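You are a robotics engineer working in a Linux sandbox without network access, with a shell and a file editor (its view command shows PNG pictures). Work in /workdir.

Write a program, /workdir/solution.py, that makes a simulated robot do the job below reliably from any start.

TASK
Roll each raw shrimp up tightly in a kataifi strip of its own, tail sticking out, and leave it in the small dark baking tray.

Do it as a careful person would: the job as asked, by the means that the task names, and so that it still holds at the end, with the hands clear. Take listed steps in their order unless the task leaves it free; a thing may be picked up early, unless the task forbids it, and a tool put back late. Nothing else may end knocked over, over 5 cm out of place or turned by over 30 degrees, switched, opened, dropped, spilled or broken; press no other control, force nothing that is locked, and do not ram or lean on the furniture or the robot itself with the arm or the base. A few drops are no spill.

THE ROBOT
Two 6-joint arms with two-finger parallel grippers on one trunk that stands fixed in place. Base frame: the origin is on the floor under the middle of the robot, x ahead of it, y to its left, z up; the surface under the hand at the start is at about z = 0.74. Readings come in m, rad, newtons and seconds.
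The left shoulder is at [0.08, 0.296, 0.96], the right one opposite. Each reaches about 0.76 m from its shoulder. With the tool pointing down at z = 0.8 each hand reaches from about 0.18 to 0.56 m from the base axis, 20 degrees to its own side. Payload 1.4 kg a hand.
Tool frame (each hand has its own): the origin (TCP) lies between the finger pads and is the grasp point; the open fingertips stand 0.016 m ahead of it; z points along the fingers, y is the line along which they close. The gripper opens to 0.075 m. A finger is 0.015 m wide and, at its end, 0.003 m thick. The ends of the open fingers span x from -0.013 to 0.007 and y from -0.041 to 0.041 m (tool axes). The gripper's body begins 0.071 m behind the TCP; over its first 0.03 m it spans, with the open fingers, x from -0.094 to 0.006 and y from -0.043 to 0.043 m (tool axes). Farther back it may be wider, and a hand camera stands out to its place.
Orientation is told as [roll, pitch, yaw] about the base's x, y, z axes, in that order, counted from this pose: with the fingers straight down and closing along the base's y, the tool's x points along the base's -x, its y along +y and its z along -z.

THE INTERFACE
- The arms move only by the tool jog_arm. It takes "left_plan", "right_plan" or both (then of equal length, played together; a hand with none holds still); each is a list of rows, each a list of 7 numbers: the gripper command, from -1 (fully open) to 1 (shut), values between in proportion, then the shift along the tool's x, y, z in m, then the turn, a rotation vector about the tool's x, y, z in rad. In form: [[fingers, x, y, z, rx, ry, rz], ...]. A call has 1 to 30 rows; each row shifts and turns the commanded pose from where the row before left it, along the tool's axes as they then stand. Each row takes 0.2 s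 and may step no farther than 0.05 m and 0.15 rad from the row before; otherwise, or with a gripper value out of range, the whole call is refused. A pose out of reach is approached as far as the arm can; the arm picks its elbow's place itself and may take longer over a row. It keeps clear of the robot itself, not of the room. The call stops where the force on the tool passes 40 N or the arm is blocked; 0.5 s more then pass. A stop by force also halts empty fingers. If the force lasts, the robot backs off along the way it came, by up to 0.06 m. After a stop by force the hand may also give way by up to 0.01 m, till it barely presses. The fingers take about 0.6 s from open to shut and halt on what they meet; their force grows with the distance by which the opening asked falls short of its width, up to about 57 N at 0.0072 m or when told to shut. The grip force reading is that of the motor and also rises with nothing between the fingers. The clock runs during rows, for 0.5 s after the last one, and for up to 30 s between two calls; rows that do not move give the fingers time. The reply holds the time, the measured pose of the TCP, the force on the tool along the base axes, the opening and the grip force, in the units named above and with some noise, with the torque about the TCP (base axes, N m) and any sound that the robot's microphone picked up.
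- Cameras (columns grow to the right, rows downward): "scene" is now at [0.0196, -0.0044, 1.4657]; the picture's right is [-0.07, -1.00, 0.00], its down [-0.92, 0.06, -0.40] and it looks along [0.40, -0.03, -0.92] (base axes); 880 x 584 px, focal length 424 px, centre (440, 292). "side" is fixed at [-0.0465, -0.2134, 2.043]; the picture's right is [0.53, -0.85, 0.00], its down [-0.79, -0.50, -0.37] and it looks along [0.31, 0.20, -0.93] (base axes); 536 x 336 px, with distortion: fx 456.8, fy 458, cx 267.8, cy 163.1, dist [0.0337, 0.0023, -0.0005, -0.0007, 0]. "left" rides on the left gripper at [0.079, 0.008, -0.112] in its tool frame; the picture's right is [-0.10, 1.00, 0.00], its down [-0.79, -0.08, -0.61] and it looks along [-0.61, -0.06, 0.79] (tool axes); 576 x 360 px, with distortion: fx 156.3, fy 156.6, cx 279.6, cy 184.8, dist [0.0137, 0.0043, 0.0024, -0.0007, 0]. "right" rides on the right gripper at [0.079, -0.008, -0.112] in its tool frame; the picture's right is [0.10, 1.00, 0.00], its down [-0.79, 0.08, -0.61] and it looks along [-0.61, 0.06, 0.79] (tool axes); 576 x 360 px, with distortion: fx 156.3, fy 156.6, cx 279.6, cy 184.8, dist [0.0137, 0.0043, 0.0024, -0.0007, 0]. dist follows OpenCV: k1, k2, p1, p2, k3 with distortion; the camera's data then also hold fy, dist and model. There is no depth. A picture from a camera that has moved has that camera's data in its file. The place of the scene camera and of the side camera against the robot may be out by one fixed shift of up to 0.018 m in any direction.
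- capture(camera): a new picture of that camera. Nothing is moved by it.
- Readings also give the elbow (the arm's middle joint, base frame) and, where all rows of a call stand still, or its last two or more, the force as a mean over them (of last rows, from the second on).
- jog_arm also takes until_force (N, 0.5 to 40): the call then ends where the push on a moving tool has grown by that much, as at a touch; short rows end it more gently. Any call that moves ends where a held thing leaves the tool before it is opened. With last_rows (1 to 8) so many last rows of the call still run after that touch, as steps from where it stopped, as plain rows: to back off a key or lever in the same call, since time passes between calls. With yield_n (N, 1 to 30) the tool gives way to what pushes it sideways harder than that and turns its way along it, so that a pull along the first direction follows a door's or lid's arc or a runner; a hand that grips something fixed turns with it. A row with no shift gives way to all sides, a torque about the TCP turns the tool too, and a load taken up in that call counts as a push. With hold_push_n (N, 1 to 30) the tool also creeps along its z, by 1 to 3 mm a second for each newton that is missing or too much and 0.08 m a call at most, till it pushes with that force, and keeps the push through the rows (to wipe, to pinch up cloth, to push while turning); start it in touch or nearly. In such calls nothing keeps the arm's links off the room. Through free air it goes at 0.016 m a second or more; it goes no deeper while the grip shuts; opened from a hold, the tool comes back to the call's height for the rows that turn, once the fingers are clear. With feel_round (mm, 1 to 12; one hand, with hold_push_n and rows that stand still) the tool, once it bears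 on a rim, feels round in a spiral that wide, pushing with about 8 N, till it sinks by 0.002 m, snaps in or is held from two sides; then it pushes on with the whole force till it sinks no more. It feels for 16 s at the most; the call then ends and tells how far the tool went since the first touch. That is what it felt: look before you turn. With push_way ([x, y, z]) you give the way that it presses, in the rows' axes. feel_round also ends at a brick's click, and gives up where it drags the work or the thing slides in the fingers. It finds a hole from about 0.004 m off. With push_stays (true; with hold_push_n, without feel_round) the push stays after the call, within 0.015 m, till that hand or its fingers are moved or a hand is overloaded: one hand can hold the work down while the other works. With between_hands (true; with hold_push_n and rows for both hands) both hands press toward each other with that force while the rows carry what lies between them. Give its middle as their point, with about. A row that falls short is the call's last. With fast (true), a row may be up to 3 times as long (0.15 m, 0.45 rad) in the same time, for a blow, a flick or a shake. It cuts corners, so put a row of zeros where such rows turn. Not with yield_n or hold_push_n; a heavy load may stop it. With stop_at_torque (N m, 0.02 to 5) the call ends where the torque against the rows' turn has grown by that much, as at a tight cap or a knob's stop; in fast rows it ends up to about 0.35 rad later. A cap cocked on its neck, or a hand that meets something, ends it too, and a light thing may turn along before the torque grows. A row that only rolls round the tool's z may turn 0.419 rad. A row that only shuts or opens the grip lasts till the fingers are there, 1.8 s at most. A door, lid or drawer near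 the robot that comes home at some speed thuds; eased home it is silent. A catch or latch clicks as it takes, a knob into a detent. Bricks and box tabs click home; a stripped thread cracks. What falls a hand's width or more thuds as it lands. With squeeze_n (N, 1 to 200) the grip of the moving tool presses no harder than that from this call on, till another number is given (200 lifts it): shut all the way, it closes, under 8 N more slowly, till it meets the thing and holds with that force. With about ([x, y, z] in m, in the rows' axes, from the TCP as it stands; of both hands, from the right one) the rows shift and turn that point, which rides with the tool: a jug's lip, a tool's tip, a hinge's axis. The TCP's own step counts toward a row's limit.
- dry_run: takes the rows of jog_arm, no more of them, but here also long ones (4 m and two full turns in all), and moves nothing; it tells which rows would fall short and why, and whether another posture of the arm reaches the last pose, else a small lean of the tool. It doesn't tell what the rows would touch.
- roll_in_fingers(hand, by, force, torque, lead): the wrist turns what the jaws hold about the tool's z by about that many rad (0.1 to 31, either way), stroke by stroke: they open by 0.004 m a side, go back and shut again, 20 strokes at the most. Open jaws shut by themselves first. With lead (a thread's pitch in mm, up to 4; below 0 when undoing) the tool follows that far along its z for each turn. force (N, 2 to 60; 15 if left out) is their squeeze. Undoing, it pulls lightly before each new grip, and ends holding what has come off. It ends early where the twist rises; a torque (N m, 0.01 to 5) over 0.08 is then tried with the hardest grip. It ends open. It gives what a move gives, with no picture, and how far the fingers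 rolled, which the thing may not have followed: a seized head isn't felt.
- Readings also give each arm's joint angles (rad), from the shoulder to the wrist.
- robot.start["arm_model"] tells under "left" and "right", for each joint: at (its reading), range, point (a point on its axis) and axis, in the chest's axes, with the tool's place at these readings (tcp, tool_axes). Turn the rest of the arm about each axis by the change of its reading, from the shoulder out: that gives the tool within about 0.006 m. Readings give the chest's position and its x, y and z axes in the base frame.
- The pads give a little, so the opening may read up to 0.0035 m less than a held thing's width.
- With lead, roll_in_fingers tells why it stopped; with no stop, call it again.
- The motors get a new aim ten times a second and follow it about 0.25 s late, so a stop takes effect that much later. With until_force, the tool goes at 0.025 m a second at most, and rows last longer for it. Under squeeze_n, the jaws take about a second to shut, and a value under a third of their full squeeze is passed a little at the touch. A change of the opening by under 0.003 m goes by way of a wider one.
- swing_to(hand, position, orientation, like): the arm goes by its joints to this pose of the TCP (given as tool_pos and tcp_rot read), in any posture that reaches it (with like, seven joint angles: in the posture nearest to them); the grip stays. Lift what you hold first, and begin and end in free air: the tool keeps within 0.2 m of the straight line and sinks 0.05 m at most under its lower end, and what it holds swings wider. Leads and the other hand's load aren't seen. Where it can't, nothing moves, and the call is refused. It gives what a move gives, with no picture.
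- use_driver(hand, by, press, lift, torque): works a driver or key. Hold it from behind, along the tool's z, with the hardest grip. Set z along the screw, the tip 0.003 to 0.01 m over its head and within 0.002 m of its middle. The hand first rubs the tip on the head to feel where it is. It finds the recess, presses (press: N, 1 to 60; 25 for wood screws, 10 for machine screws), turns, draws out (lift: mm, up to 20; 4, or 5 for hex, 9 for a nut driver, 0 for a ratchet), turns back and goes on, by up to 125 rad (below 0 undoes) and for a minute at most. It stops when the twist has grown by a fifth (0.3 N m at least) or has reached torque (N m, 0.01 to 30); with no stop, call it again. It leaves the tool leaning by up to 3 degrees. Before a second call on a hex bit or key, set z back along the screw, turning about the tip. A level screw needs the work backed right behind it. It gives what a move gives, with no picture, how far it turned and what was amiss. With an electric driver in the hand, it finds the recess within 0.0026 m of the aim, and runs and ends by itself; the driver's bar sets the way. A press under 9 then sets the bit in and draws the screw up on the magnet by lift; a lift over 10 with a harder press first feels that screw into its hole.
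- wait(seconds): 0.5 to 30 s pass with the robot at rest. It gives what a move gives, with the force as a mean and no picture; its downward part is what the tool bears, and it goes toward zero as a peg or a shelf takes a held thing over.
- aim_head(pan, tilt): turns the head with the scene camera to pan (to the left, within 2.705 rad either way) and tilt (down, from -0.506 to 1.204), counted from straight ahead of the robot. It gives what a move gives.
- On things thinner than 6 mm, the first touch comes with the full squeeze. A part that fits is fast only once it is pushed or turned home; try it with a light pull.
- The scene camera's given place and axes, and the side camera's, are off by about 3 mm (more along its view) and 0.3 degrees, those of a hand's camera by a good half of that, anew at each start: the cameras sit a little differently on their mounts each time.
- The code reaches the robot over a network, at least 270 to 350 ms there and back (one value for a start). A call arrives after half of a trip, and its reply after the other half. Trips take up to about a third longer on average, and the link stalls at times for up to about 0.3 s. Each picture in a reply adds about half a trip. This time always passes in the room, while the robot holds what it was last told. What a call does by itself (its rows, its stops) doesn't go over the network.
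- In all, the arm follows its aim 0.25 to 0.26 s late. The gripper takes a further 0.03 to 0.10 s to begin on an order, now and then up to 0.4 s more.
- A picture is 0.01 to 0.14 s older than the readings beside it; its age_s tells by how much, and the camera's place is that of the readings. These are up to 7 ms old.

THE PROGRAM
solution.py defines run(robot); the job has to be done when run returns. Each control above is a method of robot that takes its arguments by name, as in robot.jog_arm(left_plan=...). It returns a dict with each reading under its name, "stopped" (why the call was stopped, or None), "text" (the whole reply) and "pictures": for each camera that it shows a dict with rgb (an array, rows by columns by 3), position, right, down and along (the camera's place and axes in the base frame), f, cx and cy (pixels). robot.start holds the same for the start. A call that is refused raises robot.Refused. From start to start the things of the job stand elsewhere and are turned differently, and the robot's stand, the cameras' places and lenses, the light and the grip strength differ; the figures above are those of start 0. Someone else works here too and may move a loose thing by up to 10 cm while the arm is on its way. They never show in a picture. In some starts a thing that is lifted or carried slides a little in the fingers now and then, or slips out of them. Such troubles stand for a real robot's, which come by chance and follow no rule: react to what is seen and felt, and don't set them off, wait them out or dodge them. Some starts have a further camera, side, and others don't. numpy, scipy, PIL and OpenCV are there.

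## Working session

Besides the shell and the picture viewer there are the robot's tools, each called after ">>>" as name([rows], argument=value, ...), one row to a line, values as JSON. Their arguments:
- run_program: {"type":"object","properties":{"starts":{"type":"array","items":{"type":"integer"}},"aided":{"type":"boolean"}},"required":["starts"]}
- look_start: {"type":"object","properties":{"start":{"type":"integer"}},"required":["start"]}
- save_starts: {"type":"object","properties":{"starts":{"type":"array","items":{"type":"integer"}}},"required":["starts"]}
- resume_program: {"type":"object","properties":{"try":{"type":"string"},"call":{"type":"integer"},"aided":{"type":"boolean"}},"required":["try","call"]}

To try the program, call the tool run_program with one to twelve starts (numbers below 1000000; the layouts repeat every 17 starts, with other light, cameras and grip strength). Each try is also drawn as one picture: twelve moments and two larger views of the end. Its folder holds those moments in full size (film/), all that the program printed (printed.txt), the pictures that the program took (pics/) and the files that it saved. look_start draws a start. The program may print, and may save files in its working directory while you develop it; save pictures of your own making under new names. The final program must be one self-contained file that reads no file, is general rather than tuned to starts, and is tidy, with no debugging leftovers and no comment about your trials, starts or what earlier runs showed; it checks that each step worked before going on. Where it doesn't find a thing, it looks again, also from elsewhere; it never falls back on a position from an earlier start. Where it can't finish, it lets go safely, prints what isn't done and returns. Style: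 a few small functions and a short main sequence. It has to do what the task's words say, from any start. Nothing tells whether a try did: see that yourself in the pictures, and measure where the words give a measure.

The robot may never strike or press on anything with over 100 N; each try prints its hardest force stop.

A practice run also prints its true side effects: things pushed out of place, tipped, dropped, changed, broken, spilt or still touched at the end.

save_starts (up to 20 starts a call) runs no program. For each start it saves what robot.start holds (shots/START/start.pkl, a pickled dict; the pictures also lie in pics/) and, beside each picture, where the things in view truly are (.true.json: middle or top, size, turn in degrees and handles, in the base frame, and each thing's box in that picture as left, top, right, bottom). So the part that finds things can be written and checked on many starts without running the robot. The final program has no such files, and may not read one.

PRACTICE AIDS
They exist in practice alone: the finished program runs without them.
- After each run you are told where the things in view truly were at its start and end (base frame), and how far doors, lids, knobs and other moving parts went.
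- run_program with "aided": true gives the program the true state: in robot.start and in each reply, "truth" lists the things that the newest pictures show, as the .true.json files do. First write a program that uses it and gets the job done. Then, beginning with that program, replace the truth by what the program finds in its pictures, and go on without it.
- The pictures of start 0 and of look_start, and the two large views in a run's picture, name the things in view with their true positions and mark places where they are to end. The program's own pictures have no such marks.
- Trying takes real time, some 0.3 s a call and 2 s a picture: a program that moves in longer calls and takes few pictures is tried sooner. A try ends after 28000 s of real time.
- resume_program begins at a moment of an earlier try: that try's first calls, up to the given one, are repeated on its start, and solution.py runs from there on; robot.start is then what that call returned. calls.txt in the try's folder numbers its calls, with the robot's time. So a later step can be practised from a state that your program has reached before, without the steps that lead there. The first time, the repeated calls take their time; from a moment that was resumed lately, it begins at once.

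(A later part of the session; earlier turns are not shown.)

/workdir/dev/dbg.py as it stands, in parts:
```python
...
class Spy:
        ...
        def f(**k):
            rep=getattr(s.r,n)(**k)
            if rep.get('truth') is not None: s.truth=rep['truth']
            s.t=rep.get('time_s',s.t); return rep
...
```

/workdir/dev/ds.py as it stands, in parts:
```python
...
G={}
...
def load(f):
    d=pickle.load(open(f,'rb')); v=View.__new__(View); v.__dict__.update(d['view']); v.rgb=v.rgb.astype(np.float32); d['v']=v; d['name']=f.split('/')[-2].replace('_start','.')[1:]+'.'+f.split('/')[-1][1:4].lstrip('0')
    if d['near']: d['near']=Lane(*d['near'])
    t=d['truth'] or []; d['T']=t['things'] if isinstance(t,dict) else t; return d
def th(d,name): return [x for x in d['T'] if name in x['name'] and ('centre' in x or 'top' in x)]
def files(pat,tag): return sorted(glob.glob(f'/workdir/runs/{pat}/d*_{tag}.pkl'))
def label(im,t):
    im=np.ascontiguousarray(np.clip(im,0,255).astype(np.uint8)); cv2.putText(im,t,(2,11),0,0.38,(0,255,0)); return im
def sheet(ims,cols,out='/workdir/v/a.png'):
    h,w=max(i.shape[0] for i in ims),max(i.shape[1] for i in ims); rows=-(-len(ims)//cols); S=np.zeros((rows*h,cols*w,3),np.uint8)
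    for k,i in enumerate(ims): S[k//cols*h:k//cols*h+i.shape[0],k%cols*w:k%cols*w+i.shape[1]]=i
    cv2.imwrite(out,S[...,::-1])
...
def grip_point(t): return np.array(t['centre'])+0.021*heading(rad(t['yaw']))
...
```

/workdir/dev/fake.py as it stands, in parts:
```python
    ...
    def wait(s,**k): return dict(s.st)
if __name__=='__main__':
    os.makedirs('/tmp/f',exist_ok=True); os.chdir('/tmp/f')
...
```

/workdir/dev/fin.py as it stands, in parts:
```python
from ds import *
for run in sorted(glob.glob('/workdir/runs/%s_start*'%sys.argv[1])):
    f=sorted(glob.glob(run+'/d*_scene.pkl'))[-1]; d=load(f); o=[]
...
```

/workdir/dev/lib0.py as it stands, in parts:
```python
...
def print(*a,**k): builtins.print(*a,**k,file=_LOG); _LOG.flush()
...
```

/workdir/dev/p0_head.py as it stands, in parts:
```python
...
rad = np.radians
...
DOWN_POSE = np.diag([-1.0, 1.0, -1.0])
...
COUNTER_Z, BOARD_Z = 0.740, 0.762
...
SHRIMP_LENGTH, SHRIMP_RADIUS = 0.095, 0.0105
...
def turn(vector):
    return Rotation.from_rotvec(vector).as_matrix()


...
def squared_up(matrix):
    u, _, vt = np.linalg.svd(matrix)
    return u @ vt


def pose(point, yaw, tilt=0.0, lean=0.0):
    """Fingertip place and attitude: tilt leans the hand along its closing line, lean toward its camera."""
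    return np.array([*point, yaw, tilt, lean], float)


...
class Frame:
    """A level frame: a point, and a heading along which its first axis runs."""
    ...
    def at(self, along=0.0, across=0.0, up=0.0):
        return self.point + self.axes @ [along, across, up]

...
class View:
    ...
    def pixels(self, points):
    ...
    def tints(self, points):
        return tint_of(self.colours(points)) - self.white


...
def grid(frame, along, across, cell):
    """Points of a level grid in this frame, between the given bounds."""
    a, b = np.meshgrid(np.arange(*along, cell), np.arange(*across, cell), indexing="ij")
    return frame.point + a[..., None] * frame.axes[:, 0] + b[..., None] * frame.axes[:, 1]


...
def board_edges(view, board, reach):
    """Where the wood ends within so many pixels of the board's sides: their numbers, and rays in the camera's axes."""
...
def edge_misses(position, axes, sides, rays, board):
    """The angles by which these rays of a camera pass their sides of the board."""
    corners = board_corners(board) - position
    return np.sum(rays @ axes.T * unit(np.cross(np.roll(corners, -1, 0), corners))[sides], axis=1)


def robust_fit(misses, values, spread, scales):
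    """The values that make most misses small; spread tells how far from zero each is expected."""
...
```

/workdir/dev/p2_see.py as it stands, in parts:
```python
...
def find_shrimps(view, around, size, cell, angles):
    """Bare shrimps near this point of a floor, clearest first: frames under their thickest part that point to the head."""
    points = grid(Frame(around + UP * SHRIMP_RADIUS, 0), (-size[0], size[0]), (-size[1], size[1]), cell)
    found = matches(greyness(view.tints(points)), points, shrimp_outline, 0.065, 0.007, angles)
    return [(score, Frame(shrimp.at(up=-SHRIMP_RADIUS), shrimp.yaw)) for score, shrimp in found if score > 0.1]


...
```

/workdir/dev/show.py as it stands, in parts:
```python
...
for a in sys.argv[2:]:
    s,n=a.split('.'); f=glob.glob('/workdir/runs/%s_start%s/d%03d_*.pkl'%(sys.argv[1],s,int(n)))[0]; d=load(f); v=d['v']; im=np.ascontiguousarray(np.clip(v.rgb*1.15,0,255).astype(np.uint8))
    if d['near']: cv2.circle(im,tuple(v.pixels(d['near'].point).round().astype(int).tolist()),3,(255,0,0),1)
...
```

```bash
cd /workdir/runs; cut -c1-170 040_start60/log.txt | grep -v '^  ' | tail -22; echo; grep -h 'held\|^cal\|laid\|again' 040_start64/log.txt | cut -c1-150; echo; grep -h 'held ' 040_start*/log.txt | grep -v STOP | cut -c1-100; cat ../dev/ds.py ../dev/ed.py
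```

```text
pinch floor -1.4
held right -5 5 over-216 W1.6 w2 tip11,2 s78,-9,13 y0 a85 r64 o-1 L162,-1,-1
wrapped 40 W1.0 w1 tip89,17 s78,-9,13 y0 a265 r24 o5 L162,-1,-1
folded w75 tip68,61 s79,-9,12 y1 a270 r23 o5 L161,-1,-1
tray floor -1.8
carry right [-5.  0. 42. 10.] floor -1.0
pinched w26 tip6,9 s13,-4,13 y0 a302 r13 o5 L154,-10,-0
over w27 tip30,25 s39,4,29 y4 a354 r13 o5 L149,-12,11
down w26 tip13,14 s23,2,18 y4 a356 r11 o5 L151,-8,15
left w60 tip42,40 s18,2,15 y3 a327 r11 o6 L154,-8,15
lean 0
c w-2 s9,-8 l162 r13.5 T g16 z13 a327 L154,14 i-6 o16 y4
c w+0 s14,0 l125 r13.7 T g21 z15 a102 L123,1 i-6 o30 y10
c w+0 s11,-4 l88 r15.1 T g20 z13 a233 L86,1 i-7 o13 y3
c w+0 s7,-1 l57 r15.4 T g16 z19 a11 L52,1 i-8 o14 y7
c w+0 s12,4 l20 r16.8 T g22 z17 a129 L15,1 i-10 o15 y9
t337
pick left [87.  0. 10.] floor -4.8 z6.5 w21.3 w21.3
z-0.7 F0 s-8,9,15.0 n231 | z47.8 F-2 s-8,9,13.0 n231
laid [70. -0.] w75 tip70,59 s78,-9,13 y0 a80 r71 o-0 L161,4,-1
NONE end 31
STUCK the strip's end is not to be seen

cal left 617 [-0.9 -0.2 -0.  -6.4 -0.   0.6] [12.9 -4.9 -2.5] high -0.4 [0.2  0.27 4.56]
cal right 586 [-0.6  0.2  0.4  3.6 -0.6  1.6] [12.5  3.  -1.8] high 4.2 [0.16 0.25 4.53]
laid [77. -6.] w75 tip77,61 s92,-6,12 y-1 a81 r74 o6 L156,5,-1
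again [-4. -5.] -3.0
held left -5 10 over-193 W0.0 w0 tip9,4 s67,20,12 y3 a81 r74 o6 L156,5,-1
again [ 5. -4.] 0.0
held left -5 10 over-216 W2.2 w2 tip12,6 s90,-7,12 y3 a83 r66 o4 L156,5,-1
laid [72. -3.] w75 tip74,62 s86,-3,12 y0 a81 r73 o4 L159,6,-1
again [-1. -3.] -3.0
held left -5 5 over-216 W1.9 w2 tip10,4 s86,0,12 y0 a89 r67 o1 L159,6,-1

held right -5 5 over-215 W1.5 w2 tip10,3 s81,-2,12 y0 a82 r70 o4 L157,6,-1
held left -5 5 over-214 W1.4 w1 tip9,2 s81,6,12 y2 a84 r69 o-0 L157,6,-1
held right -40 5 over16 W1.9 w2 tip11,9 s63,-7,13 y-2 a92 r66 o1 L158,3,1
held left -40 5 over18 W3.0 w3 tip14,9 s64,5,13 y1 a93 r69 o-4 L159,1,1
held right -40 5 over15 W2.2 w2 tip10,8 s73,-11,11 y0 a93 r71 o6 L153,8,1
held left -40 5 over19 W3.1 w3 tip15,9 s76,5,13 y0 a93 r74 o-4 L154,0,1
held right -5 5 over-215 W1.6 w2 tip10,2 s83,5,13 y0 a81 r70 o-2 L158,-4,-1
held right -5 20 over-217 W3.5 w4 tip13,6 s85,4,13 y1 a82 r72 o0 L159,3,-1
held right -40 10 over17 W2.0 w2 tip12,8 s78,-9,13 y1 a92 r76 o2 L149,3,1
held right -40 25 over2 W1.7 w2 tip-6,8 s57,0,13 y0 a89 r74 o-6 L155,-3,1
held right -5 5 over-215 W1.7 w2 tip9,3 s83,4,13 y1 a86 r70 o-5 L156,-4,-1
held right -5 14 over-215 W0.0 w0 tip9,7 s87,-0,13 y1 a82 r76 o2 L155,4,-1
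held right -5 5 over-216 W1.6 w2 tip11,2 s78,-9,13 y0 a85 r64 o-1 L162,-1,-1
held right -40 5 over18 W1.9 w2 tip11,6 s75,-6,13 y0 a91 r73 o4 L152,2,1
held left -40 5 over18 W3.1 w3 tip15,9 s74,5,13 y2 a94 r72 o-4 L155,-3,1
held left -5 10 over-193 W0.0 w0 tip9,4 s67,20,12 y3 a81 r74 o6 L156,5,-1
held left -5 10 over-216 W2.2 w2 tip12,6 s90,-7,12 y3 a83 r66 o4 L156,5,-1
held left -5 5 over-216 W1.9 w2 tip10,4 s86,0,12 y0 a89 r67 o1 L159,6,-1
held right -5 5 over-215 W1.8 w2 tip11,2 s89,-12,13 y1 a83 r74 o5 L152,5,-1
held left -5 5 over-215 W1.5 w2 tip10,1 s88,-2,13 y5 a86 r74 o0 L153,5,-1
held right -40 5 over17 W2.0 w2 tip12,8 s61,2,12 y0 a95 r66 o-1 L159,-0,1
held left -40 5 over17 W2.7 w3 tip12,8 s62,11,13 y0 a95 r69 o-6 L158,-3,1
held right -5 5 over-215 W1.6 w2 tip11,3 s77,-2,13 y0 a85 r69 o2 L158,2,-1
held left -5 5 over-217 W0.0 w0 tip10,2 s79,-3,12 y1 a82 r71 o6 L158,5,-1
held left -5 5 over-209 W1.6 w2 tip10,2 s71,-5,12 y2 a85 r60 o4 L158,5,-1
import pickle,glob,sys,numpy as np,cv2
G={}
def code(*files):
    src=''.join(open('/workdir/dev/'+f).read() for f in files); src='\n'.join(l for l in src.split('\n') if '#DBG' not in l or '#DBG2' in l); exec(src,G); return G
code('p0_head.py','p1_arm.py','p2_see.py','p3_roll.py'); globals().update({k:v for k,v in G.items() if not k.startswith('__')})
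np.set_printoptions(precision=1,suppress=True,linewidth=200)
def load(f):
    d=pickle.load(open(f,'rb')); v=View.__new__(View); v.__dict__.update(d['view']); v.rgb=v.rgb.astype(np.float32); d['v']=v; d['name']=f.split('/')[-2].replace('_start','.')[1:]+'.'+f.split('/')[-1][1:4].lstrip('0')
    if d['near']: d['near']=Lane(*d['near'])
    t=d['truth'] or []; d['T']=t['things'] if isinstance(t,dict) else t; return d
def th(d,name): return [x for x in d['T'] if name in x['name'] and ('centre' in x or 'top' in x)]
def files(pat,tag): return sorted(glob.glob(f'/workdir/runs/{pat}/d*_{tag}.pkl'))
def label(im,t):
    im=np.ascontiguousarray(np.clip(im,0,255).astype(np.uint8)); cv2.putText(im,t,(2,11),0,0.38,(0,255,0)); return im
def sheet(ims,cols,out='/workdir/v/a.png'):
    h,w=max(i.shape[0] for i in ims),max(i.shape[1] for i in ims); rows=-(-len(ims)//cols); S=np.zeros((rows*h,cols*w,3),np.uint8)
    for k,i in enumerate(ims): S[k//cols*h:k//cols*h+i.shape[0],k%cols*w:k%cols*w+i.shape[1]]=i
    cv2.imwrite(out,S[...,::-1])
def lane_pic(d,along=(-0.04,0.07),across=(-0.05,0.05),up=0.013,cell=0.0006,gain=1.3):
    n=d['near']; return label(d['v'].colours(grid(Frame(n.at(up=up),n.yaw),along,across,cell)).transpose(1,0,2)[::-1]*gain,d['name'])
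def grip_point(t): return np.array(t['centre'])+0.021*heading(rad(t['yaw']))
def ends(t): c=np.array(t['own_corners']); return np.array([c[:2].mean(0),c[2:].mean(0)])
def true_board(d):
    b=th(d,'board'); return Frame([*b[0]['centre'][:2],BOARD_Z],wrapped(rad(b[0]['yaw']+90),np.pi)) if b else None
_W={}
def white_for(f,arm):
    key=(f.rsplit('/',1)[0],arm)
    if key not in _W:
        ws=[]
        for g in sorted(glob.glob(key[0]+'/d*_*.pkl')):
            if 'scene' in g: continue
            d=load(g)
            if d['arm']==arm and (g.endswith('end.pkl') or g.endswith('roll.pkl')) and d['near'].point[2]>0.755:
                c=d['v'].colours(grid(d['near'],(0.09,0.14) if g.endswith('end.pkl') else (0.03,0.07),(-0.008,0.008),0.002)).reshape(-1,3); ws.append(np.median(tint_of(c),0)-STRIP_TINT)
            if len(ws)>=8: break
        _W[key]=np.median(sorted(ws,key=lambda w:abs(w[0]-0.21)+abs(w[1]-0.3)+0.2*abs(w[2]-4.45))[:2],0) if ws else np.array([0.21,0.29,4.5])
    return _W[key]
def loadw(f):
    d=load(f)
    if not hasattr(d['v'],'white') or not np.any(d['v'].white): d['v'].white=white_for(f,d['arm'])
    return d
def sub(f,a,b):
    p=open(f).read(); assert p.count(a)==1,(f,a,p.count(a)); open(f,'w').write(p.replace(a,b))
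def between(f,a,b,new):
    p=open(f).read(); i=p.index(a); j=p.index(b,i+1) if b else len(p); open(f,'w').write(p[:i]+new+p[j:])
```

```bash
cd /workdir/dev; ls ../runs/040_start64/*.pkl | xargs -n1 basename | head -16 | tr '\n' ' '; echo; ls ../runs/040_start60/*.pkl | xargs -n1 basename | tail -8 | tr '\n' ' '; cat > over.py <<'E'
from ds import *
ims=[]
for a in sys.argv[2:]:
    s,n=a.split('.'); f=glob.glob('/workdir/runs/%s_start%s/d%03d_*.pkl'%(sys.argv[1],s,int(n)))[0]; d=load(f); v=d['v']; im=np.ascontiguousarray(np.clip(v.rgb*1.15,0,255).astype(np.uint8))
    P=lambda p: tuple(v.pixels(np.array(p)).round().astype(int).tolist())
    if d['near']: cv2.circle(im,P(d['near'].point),3,(255,0,0),1)
    if d['found']: cv2.circle(im,P(d['found'][0]),4,(0,255,0),1)
    for t in th(d,'strip'):
        for c in t['own_corners']: cv2.circle(im,P(c),2,(0,0,255),-1)
    print(a,v.position*1000,d['near'] and d['near'].point*1000,d['found'] and d['found'][0]*1000,d['t'])
    ims.append(label(im,d['name']+f[f.rindex('_'):-4]))
sheet(ims,2)
E
```

```text
d001_scene.pkl d002_scene.pkl d003_scene.pkl d004_shrimp.pkl d005_shrimp.pkl d006_end.pkl d007_end.pkl d008_shrimp.pkl d009_end.pkl d010_shrimp.pkl d011_roll.pkl d012_scene.pkl d013_wall.pkl d014_wall.pkl d015_roll.pkl d016_wall.pkl 
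d024_wall.pkl d025_roll.pkl d027_scene.pkl d028_shrimp.pkl d029_shrimp.pkl d030_end.pkl d031_end.pkl d032_scene.pkl xargs: basename: terminated by signal 13
```

```bash
cd /workdir/dev; python3 over.py 040 64.6 64.7 64.9 60.30 60.31 59.41
```

```text
64.6 [426.2 154.5 935.5] [486.   47.2 762. ] [488.9  44.1 762. ] 106.3
64.7 [499.3 149.  922.9] [488.9  44.1 762. ] [464.7  70.9 762. ] 110.0
64.9 [476.9 175.9 923.4] [464.7  70.9 762. ] [486.8  43.1 762. ] 130.5
60.30 [435.4  95.  933.4] [497.7  -9.3 762. ] [495.7  -9.3 762. ] 383.5
60.31 [509.5  92.6 920. ] [495.7  -9.3 762. ] None 386.9
59.41 [ 502.3 -117.4  913.9] [494.3  -3.8 762. ] None 446.8
```

View /workdir/v/a.png

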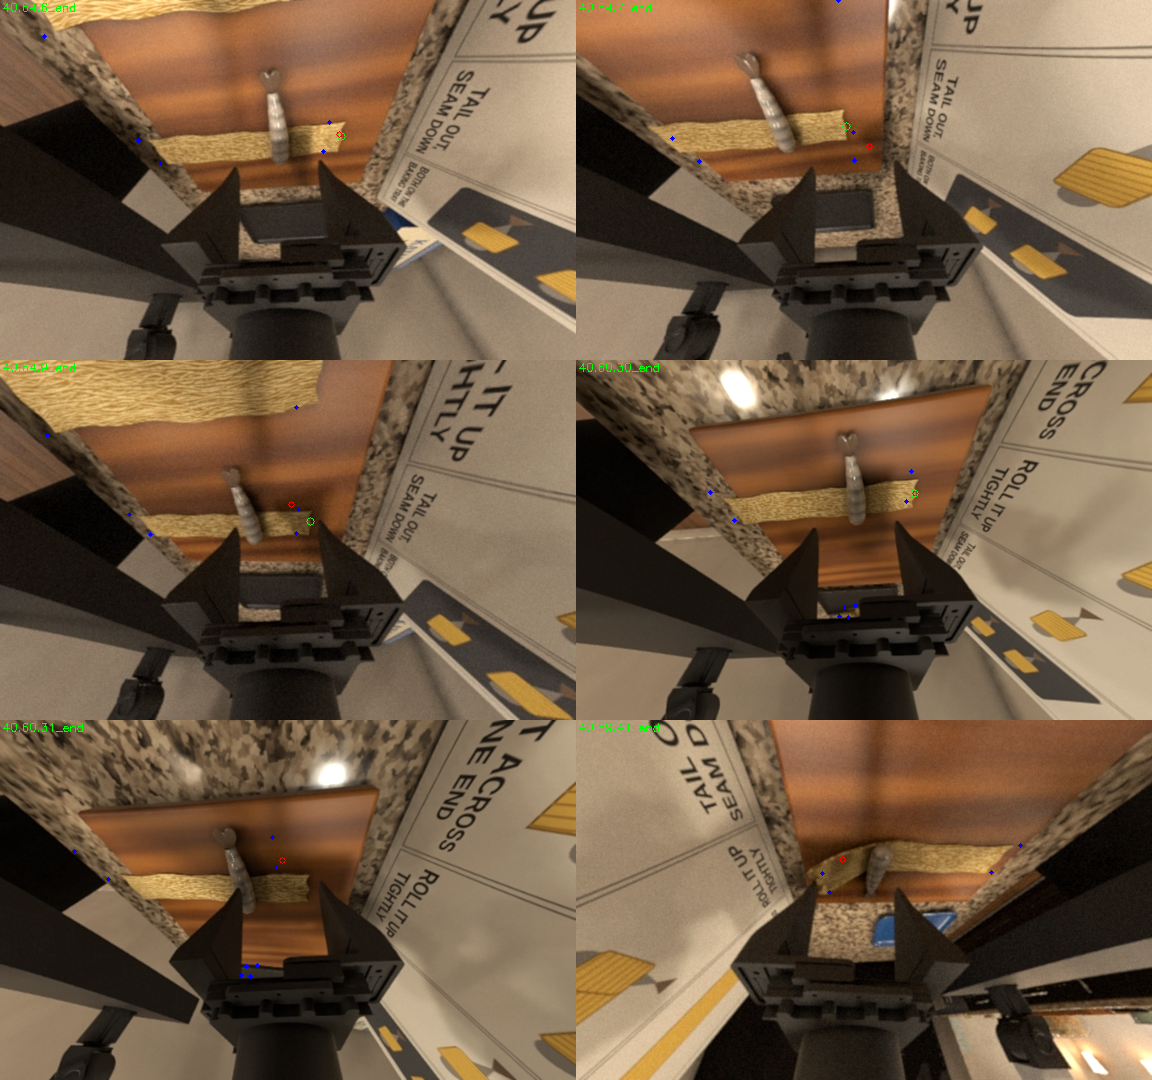

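```bash
cd /workdir/dev; cat > t_pose.py <<'E'
from ds import *
from multiprocessing import Pool
def one(run):
    out=[]; board=None
    for f in sorted(glob.glob(run+'/d*.pkl')):
        tag=f[f.rindex('_')+1:-4]
        if tag=='wall': continue
        d=load(f)
        if tag=='scene':
            if d.get('found'): board=Frame(*d['found'])
            continue
        if board is None or d['near'].point[2]<0.755: continue
        v=d['v']; A0=v.axes.copy(); r=np.zeros(3)
        for reach in (45,25,10,4):
            v.axes=turn(r)@A0
            sides,rays=board_edges(v,board,reach)
            if len(sides)<10: break
            r=robust_fit(lambda r: edge_misses(v.position,turn(r)@A0,sides,rays,board),r,np.full(3,0.2),np.geomspace(reach/150,reach/600,4))
        if len(sides)<10: continue
        n=np.sum(np.abs(edge_misses(v.position,turn(r)@A0,sides,rays,board))<0.012)
        left=np.dot(v.position-d['near'].point,[0,1,0])>0
        # tool axes from camera axes
        s=-1 if not left else 1
        M=squared_up(np.array([[-0.10*s,1,0],[-0.79,-0.08*s,-0.61],[-0.61,-0.06*s,0.79]]).T)
        T=A0@M.T; e=Rotation.from_matrix(T@DOWN_POSE).as_euler('ZXY')
        out.append((d['name'],tag,'L' if left else 'R',n,np.degrees(r),np.degrees([e[0],-e[1],-e[2]]),v.position*1000,d['t']))
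    return out
if __name__=='__main__':
    runs=sorted(sum((glob.glob('/workdir/runs/%s_start*'%r) for r in sys.argv[1].split(',')),[]))
    res=sum(Pool(8).map(one,runs),[]); pickle.dump(res,open('/tmp/pose.pkl','wb'))
    m=np.array([np.linalg.norm(x[4]) for x in res]); print(len(res),np.percentile(m,[50,75,90,95,99]))
    for x,k in zip(res,m):
        if k>float(sys.argv[2]): print(*x[:4],x[4],x[5].round(),x[6].round(),round(x[7]))
E
nproc; time python3 t_pose.py 037,038,039,040 3
```

```text
2
624 [0.5 0.7 0.9 1.1 1.7]
40.60.31 end L 67 [ 7.3  3.9 -2. ] [-90.   4.  11.] [510.  93. 920.] 387
40.64.7 end L 76 [-7.4 -7.2  2.5] [-91.   6.   9.] [499. 149. 923.] 110
real	0m8.680s
user	0m16.254s
sys	0m0.536s
```

```bash
cd /workdir/runs; ls 040_start60 | grep -v pkl; grep -n ' 38[0-9]\.\|=38[0-9]' 040_start60/calls.txt | cut -c1-400 | head; echo; tail -12 040_start60/calls.txt | cut -c1-300; ls 040_start60/pics | tail -8
```

```text
calls.txt
film
film.png
log.txt
pics
printed.txt
snap026.png
solution.py
191:191 381.1 s jog_arm
192:192 383.5 s jog_arm
193:193 383.8 s capture
194:194 386.9 s jog_arm
195:195 387.2 s capture
196:196 388.7 s jog_arm

189 377.9 s jog_arm
190 379.9 s jog_arm
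191 381.1 s jog_arm
192 383.5 s jog_arm
193 383.8 s capture
194 386.9 s jog_arm
195 387.2 s capture
196 388.7 s jog_arm
197 390.1 s jog_arm
198 394.0 s jog_arm
199 395.3 s aim_head
200 395.6 s capture
211_left.json
211_left.png
231_left.json
231_left.png
233_left.json
233_left.png
238_scene.json
238_scene.png
```

```bash
cd /workdir/runs; cat 040_start60/pics/231_left.json; echo; cat 040_start60/pics/233_left.json; echo; cat 040_start60/printed.txt | head -20; cd ../dev; python3 - <<'E'
from ds import *
for f in ['../runs/040_start60/d030_end.pkl','../runs/040_start60/d031_end.pkl']:
    d=load(f); np.set_printoptions(precision=4); print(d['v'].position,d['v'].axes.T)
E
grep -h '^cal' ../runs/040_start60/log.txt
```

```text
{"position": [0.4161, 0.0929, 0.9344], "right": [0.9945, -0.081, 0.0663], "down": [-0.1028, -0.6314, 0.7685], "along": [-0.0204, -0.7711, -0.6363], "f": 156.3, "cx": 279.6, "cy": 184.8, "fy": 156.6, "dist": [0.0137, 0.0043, 0.0024, -0.0007, 0], "model": "radial", "age_s": 0.109}
{"position": [0.4908, 0.0908, 0.9215], "right": [0.9968, -0.0775, 0.0196], "down": [-0.0637, -0.6214, 0.781], "along": [-0.0483, -0.7797, -0.6243], "f": 156.3, "cx": 279.6, "cy": 184.8, "fy": 156.6, "dist": [0.0137, 0.0043, 0.0024, -0.0007, 0], "model": "radial", "age_s": 0.119}
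Not done: the strip's end is not to be seen
[0.4354 0.095  0.9334] [[ 0.9943 -0.1058  0.0082]
 [-0.0773 -0.6681  0.74  ]
 [-0.0728 -0.7365 -0.6726]]
[0.5095 0.0926 0.92  ] [[ 0.9941 -0.0997 -0.0418]
 [-0.0338 -0.6538  0.7559]
 [-0.1027 -0.7501 -0.6533]]
cal left 609 [-0.5  0.1  0.3  4.1 -0.1 -1.8] [ 5.4 -7.6 -0.5] high 2.0 [0.2  0.29 4.52]
cal right 562 [-0.5 -0.1  0.1 -1.   2.  -2.6] [ 5.8 -3.  -1. ] high 2.4 [0.24 0.32 4.41]
```

```bash
cd /workdir/dev; python3 - <<'E'
from ds import *
import re
for run in sorted(glob.glob('../runs/040_start*')):
    fs=sorted(glob.glob(run+'/d*.pkl')); o=[]
    for a,b in zip(fs,fs[1:]):
        if a.endswith('end.pkl') and b.endswith('end.pkl'):
            A,B=load(a),load(b); o.append('%s dt%.1f d%.0f'%(B['name'],B['t']-A['t'],1000*np.linalg.norm(A['v'].position-B['v'].position)))
    print(o)
for n in (7,8): 
    d=load(glob.glob('../runs/040_start64/d%03d*'%n)[0]); np.set_printoptions(precision=4); print(d['t'],d['v'].position,d['v'].axes[0])
E
python3 over.py 040 64.7 64.8; sed -n 48,58p ../runs/040_start64/calls.txt | tr '\n' ';'; cat fake.py | head -50
```

```text
['40.51.10 dt9.3 d209', '40.51.41 dt2.9 d78']
['40.52.12 dt4.1 d143', '40.52.36 dt3.9 d144']
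['40.53.10 dt4.1 d143', '40.53.34 dt4.1 d152']
['40.56.9 dt3.5 d72', '40.56.33 dt10.0 d235']
['40.57.9 dt3.8 d147', '40.57.20 dt10.4 d277']
['40.59.9 dt3.3 d78', '40.59.31 dt7.7 d231', '40.59.38 dt7.9 d232', '40.59.42 dt2.1 d36']
['40.60.9 dt3.1 d71', '40.60.31 dt3.4 d75']
['40.63.7 dt8.0 d250', '40.63.29 dt4.0 d148']
['40.64.7 dt3.7 d74', '40.64.35 dt3.3 d72']
['40.65.10 dt9.3 d215', '40.65.36 dt3.2 d73']
['40.66.7 dt8.5 d244', '40.66.33 dt3.5 d145']
['40.67.7 dt9.3 d211', '40.67.31 dt3.2 d76']
110.0 [0.4993 0.149  0.9229] [ 0.9887 -0.021  -0.1482]
110.0 [0.4994 0.1492 0.9232] [ 0.9892 -0.027  -0.1442]
64.7 [499.3 149.  922.9] [488.9  44.1 762. ] [464.7  70.9 762. ] 110.0
64.8 [499.4 149.2 923.2] [412.5  52.4 764. ] [408.   56.9 764. ] 110.0
48 83.3 s jog_arm;49 84.7 s jog_arm;50 86.2 s jog_arm;51 87.6 s jog_arm;52 89.0 s jog_arm;53 90.6 s jog_arm;54 93.6 s jog_arm;55 95.8 s jog_arm;56 98.8 s jog_arm;57 100.4 s jog_arm;58 102.5 s jog_arm;"""kinematic stand-in for the robot: catches slips of the pen before a real run"""
import pickle,sys,json,glob,os,numpy as np
from scipy.spatial.transform import Rotation as Rot
sys.path.insert(0,'/workdir/dev'); from lib0 import Kin,rot,rv,rpy_of
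class Fake:
    is_fake=True
    class Refused(Exception): pass
    def __init__(s,n):
        s.start=pickle.load(open(f'/workdir/shots/{n}/start.pkl','rb')); T={}
        for f in glob.glob(f'/workdir/shots/{n}/pics/*.true.json'):
            for t in json.load(open(f))['things']: T[(t['name'],tuple(t.get('centre',t.get('top'))))]=t
        s.start['truth']=list(T.values()); s.st=dict(s.start); s.t=0; s.bad=[]
        s.K={h:Kin(s.start['arm_model'][h],np.array(s.start['chest position'])) for h in('left','right')}
        s.c={h:(np.array(s.start[h+'_tool_pos']),rot(s.start[h+'_tcp_rot'])) for h in s.K}
    def jog_arm(s,left_plan=None,right_plan=None,**kw):
        for h,pl in(('left',left_plan),('right',right_plan)):
            if pl is None: continue
            assert 1<=len(pl)<=30; p,R=s.c[h]; q=s.st[h+'_joint angles']
            for r in pl:
                assert -1<=r[0]<=1 and np.linalg.norm(r[1:4])<=(0.15 if kw.get("fast") else 0.05) and np.linalg.norm(r[4:])<=0.15,r
                p=p+R@r[1:4]; R=R@rv(r[4:]); q,e=s.K[h].ik(p,R,q)
                if e>1e-3: s.bad.append((h,np.round(p,2).tolist(),round(e*1000)))
            s.c[h]=p,R; s.st.update({h+'_joint angles':list(q),h+'_tool_pos':list(p),h+'_tcp_rot':list(rpy_of(R)),h+'_width':max(0.025 if r[0]==1 else 0,(1-r[0])/2*0.075)}); s.t+=0.2*len(pl)+0.8
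        s.st.update({h+'_wrist_force':[0,0,20*(s.c[h][0][2]<0.778)] for h in s.c}); s.st['time_s']=s.t; s.st['text']=''; return dict(s.st)
    def capture(s,camera):
        c=dict(s.start['pictures'][camera])
        if camera in s.c:
            p0,R0=np.array(s.start[camera+'_tool_pos']),rot(s.start[camera+'_tcp_rot']); p,R=s.c[camera]; Q=R@R0.T
            c['position']=p+Q@(c['position']-p0)
            for k in('right','down','along'): c[k]=Q@c[k]
        return {'pictures':{camera:c},'truth':s.start['truth'],'text':'','stopped':None}
    def aim_head(s,**k): return dict(s.st)
    def wait(s,**k): return dict(s.st)
if __name__=='__main__':
    os.makedirs('/tmp/f',exist_ok=True); os.chdir('/tmp/f')
    for n in sys.argv[1:]:
        g={}; exec(open('/workdir/solution.py').read(),g); r=Fake(int(n)); g['run'](r); print("==",n,"time",round(r.t),"|".join(l.strip() for l in open("log.txt") if any(k in l for k in ("way","wrapped","held","carry","STUCK","Error","File"))).replace(" floor","").replace("  "," ")[:600].replace(' 0.0','').replace(' w20.0','').replace('.','').replace('pick','p').replace('carry','c').replace('right','R').replace('left','L'),len(r.bad) or '',max(r.bad,key=lambda b:b[2],default=''))
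```

View /workdir/v/a.png

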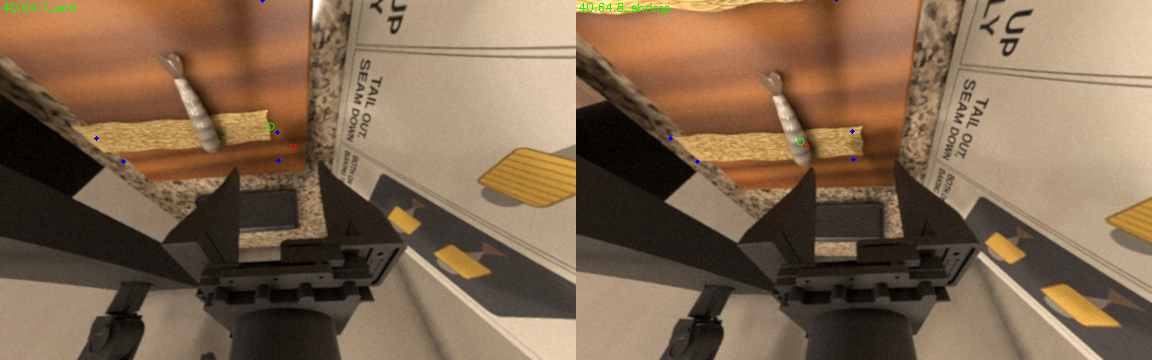

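```bash
cd /workdir/dev; python3 - <<'E'
from ds import *
r=[]
for run in sorted(glob.glob('../runs/0[34][0789]_start*')):
    fs=sorted(glob.glob(run+'/d*.pkl'))
    for a,b in zip(fs,fs[1:]):
        if a.endswith('end.pkl') and b.endswith('shrimp.pkl'):
            A,B=load(a),load(b)
            if B['t']==A['t'] and not np.array_equal(A['v'].rgb,B['v'].rgb):
                s=[cv2.resize(x['v'].rgb,None,fx=1/8,fy=1/8,interpolation=cv2.INTER_AREA) for x in (A,B)]
                g=[np.float32(x['v'].rgb[:160].mean(2)) for x in (A,B)]
                r.append((np.abs(s[0]-s[1]).mean(),np.hypot(*cv2.phaseCorrelate(*g)[0]),A['name']))
r.sort(); print(len(r),np.percentile([x[0] for x in r],[10,50,90])); print([('%.2f %.2f %s'%x) for x in r[-10:]])
E
```

```text
27 [1.9 4.3 9.7]
['5.42 0.10 40.56.9', '5.73 0.05 40.51.10', '6.41 0.05 40.56.33', '6.50 0.74 40.64.9', '6.55 0.07 40.52.12', '6.55 0.39 40.67.33', '8.79 0.09 40.64.35', '11.07 0.04 40.59.38', '13.11 0.68 40.65.10', '17.15 1.36 40.64.7']
```

```bash
cd /workdir/dev; python3 - <<'E'
from ds import *
r=[]
for run in sorted(glob.glob('../runs/0[34][0789]_start*')):
    fs=sorted(glob.glob(run+'/d*.pkl'))
    for a,b in zip(fs,fs[1:]):
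        if a.endswith('end.pkl') and b.endswith('shrimp.pkl'):
            A,B=load(a),load(b)
            if B['t']==A['t'] and not np.array_equal(A['v'].rgb,B['v'].rgb):
                s=[np.log(cv2.resize(x['v'].rgb[...,1],None,fx=1/6,fy=1/6,interpolation=cv2.INTER_AREA)+20) for x in (A,B)]
                r.append((np.std(s[0]-s[1]),A['name']))
r.sort(); print([('%.3f %s'%x) for x in r])
E
```

```text
['0.005 40.51.41', '0.007 40.53.10', '0.007 40.66.33', '0.007 40.60.9', '0.008 40.52.12', '0.008 40.67.31', '0.009 40.56.9', '0.010 40.63.29', '0.011 40.56.33', '0.011 40.67.7', '0.012 40.52.36', '0.015 40.53.34', '0.015 40.65.36', '0.015 40.67.33', '0.015 40.64.35', '0.016 40.63.7', '0.016 40.59.31', '0.017 40.59.9', '0.020 40.59.38', '0.020 40.66.7', '0.021 40.51.10', '0.023 40.57.20', '0.024 40.64.9', '0.024 40.65.10', '0.026 40.57.9', '0.053 40.59.42', '0.264 40.64.7']
```

```bash
cd /workdir/dev; cat > t_shr.py <<'E'
from ds import *
from multiprocessing import Pool
def one(f):
    d=load(f); near=d['near']; v=d['v']; swing=d['args'][0] if d['args'] else 180
    found=find_shrimps(v,near.point,(0.075,0.075),0.0015,near.yaw+rad(np.arange(-swing,swing,3)))
    T=[t for t in th(d,'raw') if np.linalg.norm((grip_point(t)-near.point)[:2])<0.05]
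    if not T: return (d['name'],None,found[0][0] if found else 0,None,None)
    t=T[0]; c=grip_point(t); pts=grid(Frame(c,rad(t['yaw'])),(-0.03,0.01),(-0.004,0.004),0.001)
    if found: pts=grid(Frame(found[0][1].at(up=SHRIMP_RADIUS),found[0][1].yaw),(-0.03,0.01),(-0.004,0.004),0.001)
    return (d['name'],np.median(v.tints(pts),(0,1)),found[0][0] if found else 0,found and 1000*np.linalg.norm((found[0][1].point-c)[:2]),v.white)
if __name__=='__main__':
    fs=sum((files(r+'_start*','shrimp') for r in sys.argv[1].split(',')),[])
    res=Pool(2).map(one,fs); np.set_printoptions(precision=2)
    good=[r for r in res if r[1] is not None]
    print(len(good),np.percentile([r[2] for r in good],[1,5,25,50]),np.percentile([r[1] for r in good],[1,5,50,95,99],axis=0))
    for r in sorted(good,key=lambda r:r[2])[:14]: print(r)
    print([(r[0],round(float(r[2]),2)) for r in res if r[1] is None])
E
python3 t_shr.py 038,039,040
```

```text
266 [0.27 0.38 0.58 0.68] [[-0.08 -0.11 -0.64]
 [-0.08 -0.11 -0.29]
 [-0.06 -0.09 -0.06]
 [-0.03 -0.05  0.34]
 [-0.03 -0.03  0.46]]
('40.59.43', array([-0.03, -0.03, -0.29]), np.float32(0.20153631), np.float64(12.784325695290343), array([0.22, 0.31, 4.48]))
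('39.26.31', array([-0.02, -0.03, -0.7 ]), np.float32(0.21033634), np.float64(11.450712237134082), array([0.2 , 0.28, 4.42]))
('39.26.29', array([-0.03, -0.03, -0.71]), np.float32(0.25152794), np.float64(11.44663079922461), array([0.2 , 0.28, 4.42]))
('40.59.44', array([-0.04, -0.06, -0.25]), np.float32(0.28214344), np.float64(9.145065870378998), array([0.22, 0.31, 4.48]))
('40.59.32', array([-0.03, -0.03, -0.36]), np.float32(0.28347212), np.float64(7.981529185152761), array([0.22, 0.31, 4.48]))
('39.26.10', array([-0.03, -0.04, -0.74]), np.float32(0.28884608), np.float64(12.461758392884324), array([0.2 , 0.28, 4.42]))
('40.59.39', array([-0.03, -0.04, -0.36]), np.float32(0.29401618), np.float64(10.890833773111918), array([0.22, 0.31, 4.48]))
('40.59.45', array([-0.04, -0.05, -0.22]), np.float32(0.3024369), np.float64(10.90881672688033), array([0.22, 0.31, 4.48]))
('39.25.36', array([-0.03, -0.05, -0.33]), np.float32(0.31287226), np.float64(7.261165026150551), array([0.23, 0.31, 4.48]))
('39.26.27', array([-0.03, -0.04, -0.61]), np.float32(0.3279367), np.float64(11.001497313408073), array([0.2 , 0.28, 4.42]))
('40.59.33', array([-0.03, -0.05, -0.2 ]), np.float32(0.34406114), np.float64(10.532352962512576), array([0.22, 0.31, 4.48]))
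('39.25.42', array([-0.04, -0.06, -0.29]), np.float32(0.3699102), np.float64(7.213887591810516), array([0.23, 0.31, 4.48]))
('39.39.49', array([-0.05, -0.07, -0.25]), np.float32(0.37460783), np.float64(15.577534555851699), array([0.18, 0.27, 4.34]))
('40.59.40', array([-0.04, -0.05, -0.22]), np.float32(0.37957487), np.float64(11.108440620126503), array([0.22, 0.31, 4.48]))
[('38.18.4', 0.46), ('38.18.5', 0.2), ('38.19.5', 0.46), ('38.27.4', 0.54)]
```

```bash
cd /workdir/dev; cat > t_shr2.py <<'E'
from ds import *
import ds
from multiprocessing import Pool
SET=[((-0.07,-0.105),(0.07,0.085)),((-0.06,-0.09),(0.07,0.085)),((-0.055,-0.08),(0.07,0.085)),((-0.06,-0.085),(0.09,0.11))]
def one(f):
    d=load(f); near=d['near']; v=d['v']; swing=d['args'][0] if d['args'] else 180
    T=[grip_point(t) for t in th(d,'raw')]; out=[]
    if not any(np.linalg.norm((c-near.point)[:2])<0.05 for c in T): return None
    for c,s in SET:
        G['greyness']=lambda tint: np.exp(-np.linalg.norm((tint[...,:2]-c)/s,axis=-1)**4)*np.clip(tint[...,2]/0.4+3,0,1)
        found=find_shrimps(v,near.point,(0.075,0.075),0.0015,near.yaw+rad(np.arange(-swing,swing,6)))
        ok=[any(np.linalg.norm((x.point-c)[:2])<0.03 for c in T) for _,x in found]
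        out.append((max([s for (s,_),k in zip(found,ok) if k],default=0),max([s for (s,_),k in zip(found,ok) if not k],default=0)))
    return near.point[2]>0.755,out
if __name__=='__main__':
    fs=sum((files(r+'_start*','shrimp') for r in sys.argv[1].split(',')),[])
    res=[r for r in Pool(2).map(one,fs) if r]; np.set_printoptions(precision=2)
    for b in (True,False):
        a=np.array([r[1] for r in res if r[0]==b]); print('board' if b else 'counter',len(a))
        for k in range(len(SET)): print(SET[k],np.percentile(a[:,k,0],[0,2,5,50]),np.percentile(a[:,k,1],[50,95,100]))
E
python3 t_shr2.py 039,040
```

```text
board 150
((-0.07, -0.105), (0.07, 0.085)) [0.2  0.29 0.37 0.64] [0.   0.2  0.32]
((-0.06, -0.09), (0.07, 0.085)) [0.33 0.41 0.5  0.71] [0.   0.22 0.35]
((-0.055, -0.08), (0.07, 0.085)) [0.41 0.49 0.54 0.73] [0.   0.26 0.37]
((-0.06, -0.085), (0.09, 0.11)) [0.5  0.57 0.59 0.77] [0.   0.32 0.47]
counter 55
((-0.07, -0.105), (0.07, 0.085)) [0.21 0.25 0.32 0.75] [0.21 0.5  0.77]
((-0.06, -0.09), (0.07, 0.085)) [0.36 0.41 0.47 0.72] [0.24 0.49 0.73]
((-0.055, -0.08), (0.07, 0.085)) [0.45 0.49 0.54 0.7 ] [0.25 0.47 0.67]
((-0.06, -0.085), (0.09, 0.11)) [0.51 0.52 0.54 0.72] [0.28 0.51 0.58]
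```

```bash
cd /workdir/dev; cat > t_shr3.py <<'E'
from ds import *
from multiprocessing import Pool
SET=[(-0.07,-0.105),(-0.06,-0.09),(-0.055,-0.08)]
def one(f):
    d=load(f); v=d['v']
    if not d.get('found'): return None
    board=Frame(*d['found']); T=[grip_point(t) for t in th(d,'raw')]; out=[]
    middle, size = np.array([0.46, board.point[1] + 0.16, COUNTER_Z + 0.003]), np.array([0.29, 0.34])
    for c in SET:
        G['SHRIMP_TINT']=np.array(c)
        found=[(s,x) for s,x in find_shrimps(v,middle,size,0.002,rad(np.arange(0,360,5))) if np.all(np.abs(x.point-middle)[:2]<size-0.03)]
        out.append([min(max([s for s,x in found if np.linalg.norm((x.point-c)[:2])<0.04],default=0) for c in T),max([s for s,x in found if all(np.linalg.norm((x.point-c)[:2])>0.06 for c in T)],default=0)])
    return out
if __name__=='__main__':
    fs=sum((glob.glob('/workdir/runs/%s_start*/d003_scene.pkl'%r) for r in sys.argv[1].split(',')),[])
    a=np.array([r for r in Pool(2).map(one,fs) if r]); np.set_printoptions(precision=2); print(len(a))
    for k in range(len(SET)): print(SET[k],np.percentile(a[:,k,0],[0,5,50]),np.percentile(a[:,k,1],[50,95,100]))
E
python3 t_shr3.py 037,038,039,040
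```

```text
48
(-0.07, -0.105) [0.59 0.63 0.7 ] [0.45 0.51 0.53]
(-0.06, -0.09) [0.52 0.54 0.63] [0.44 0.48 0.5 ]
(-0.055, -0.08) [0.46 0.46 0.56] [0.43 0.47 0.48]
```

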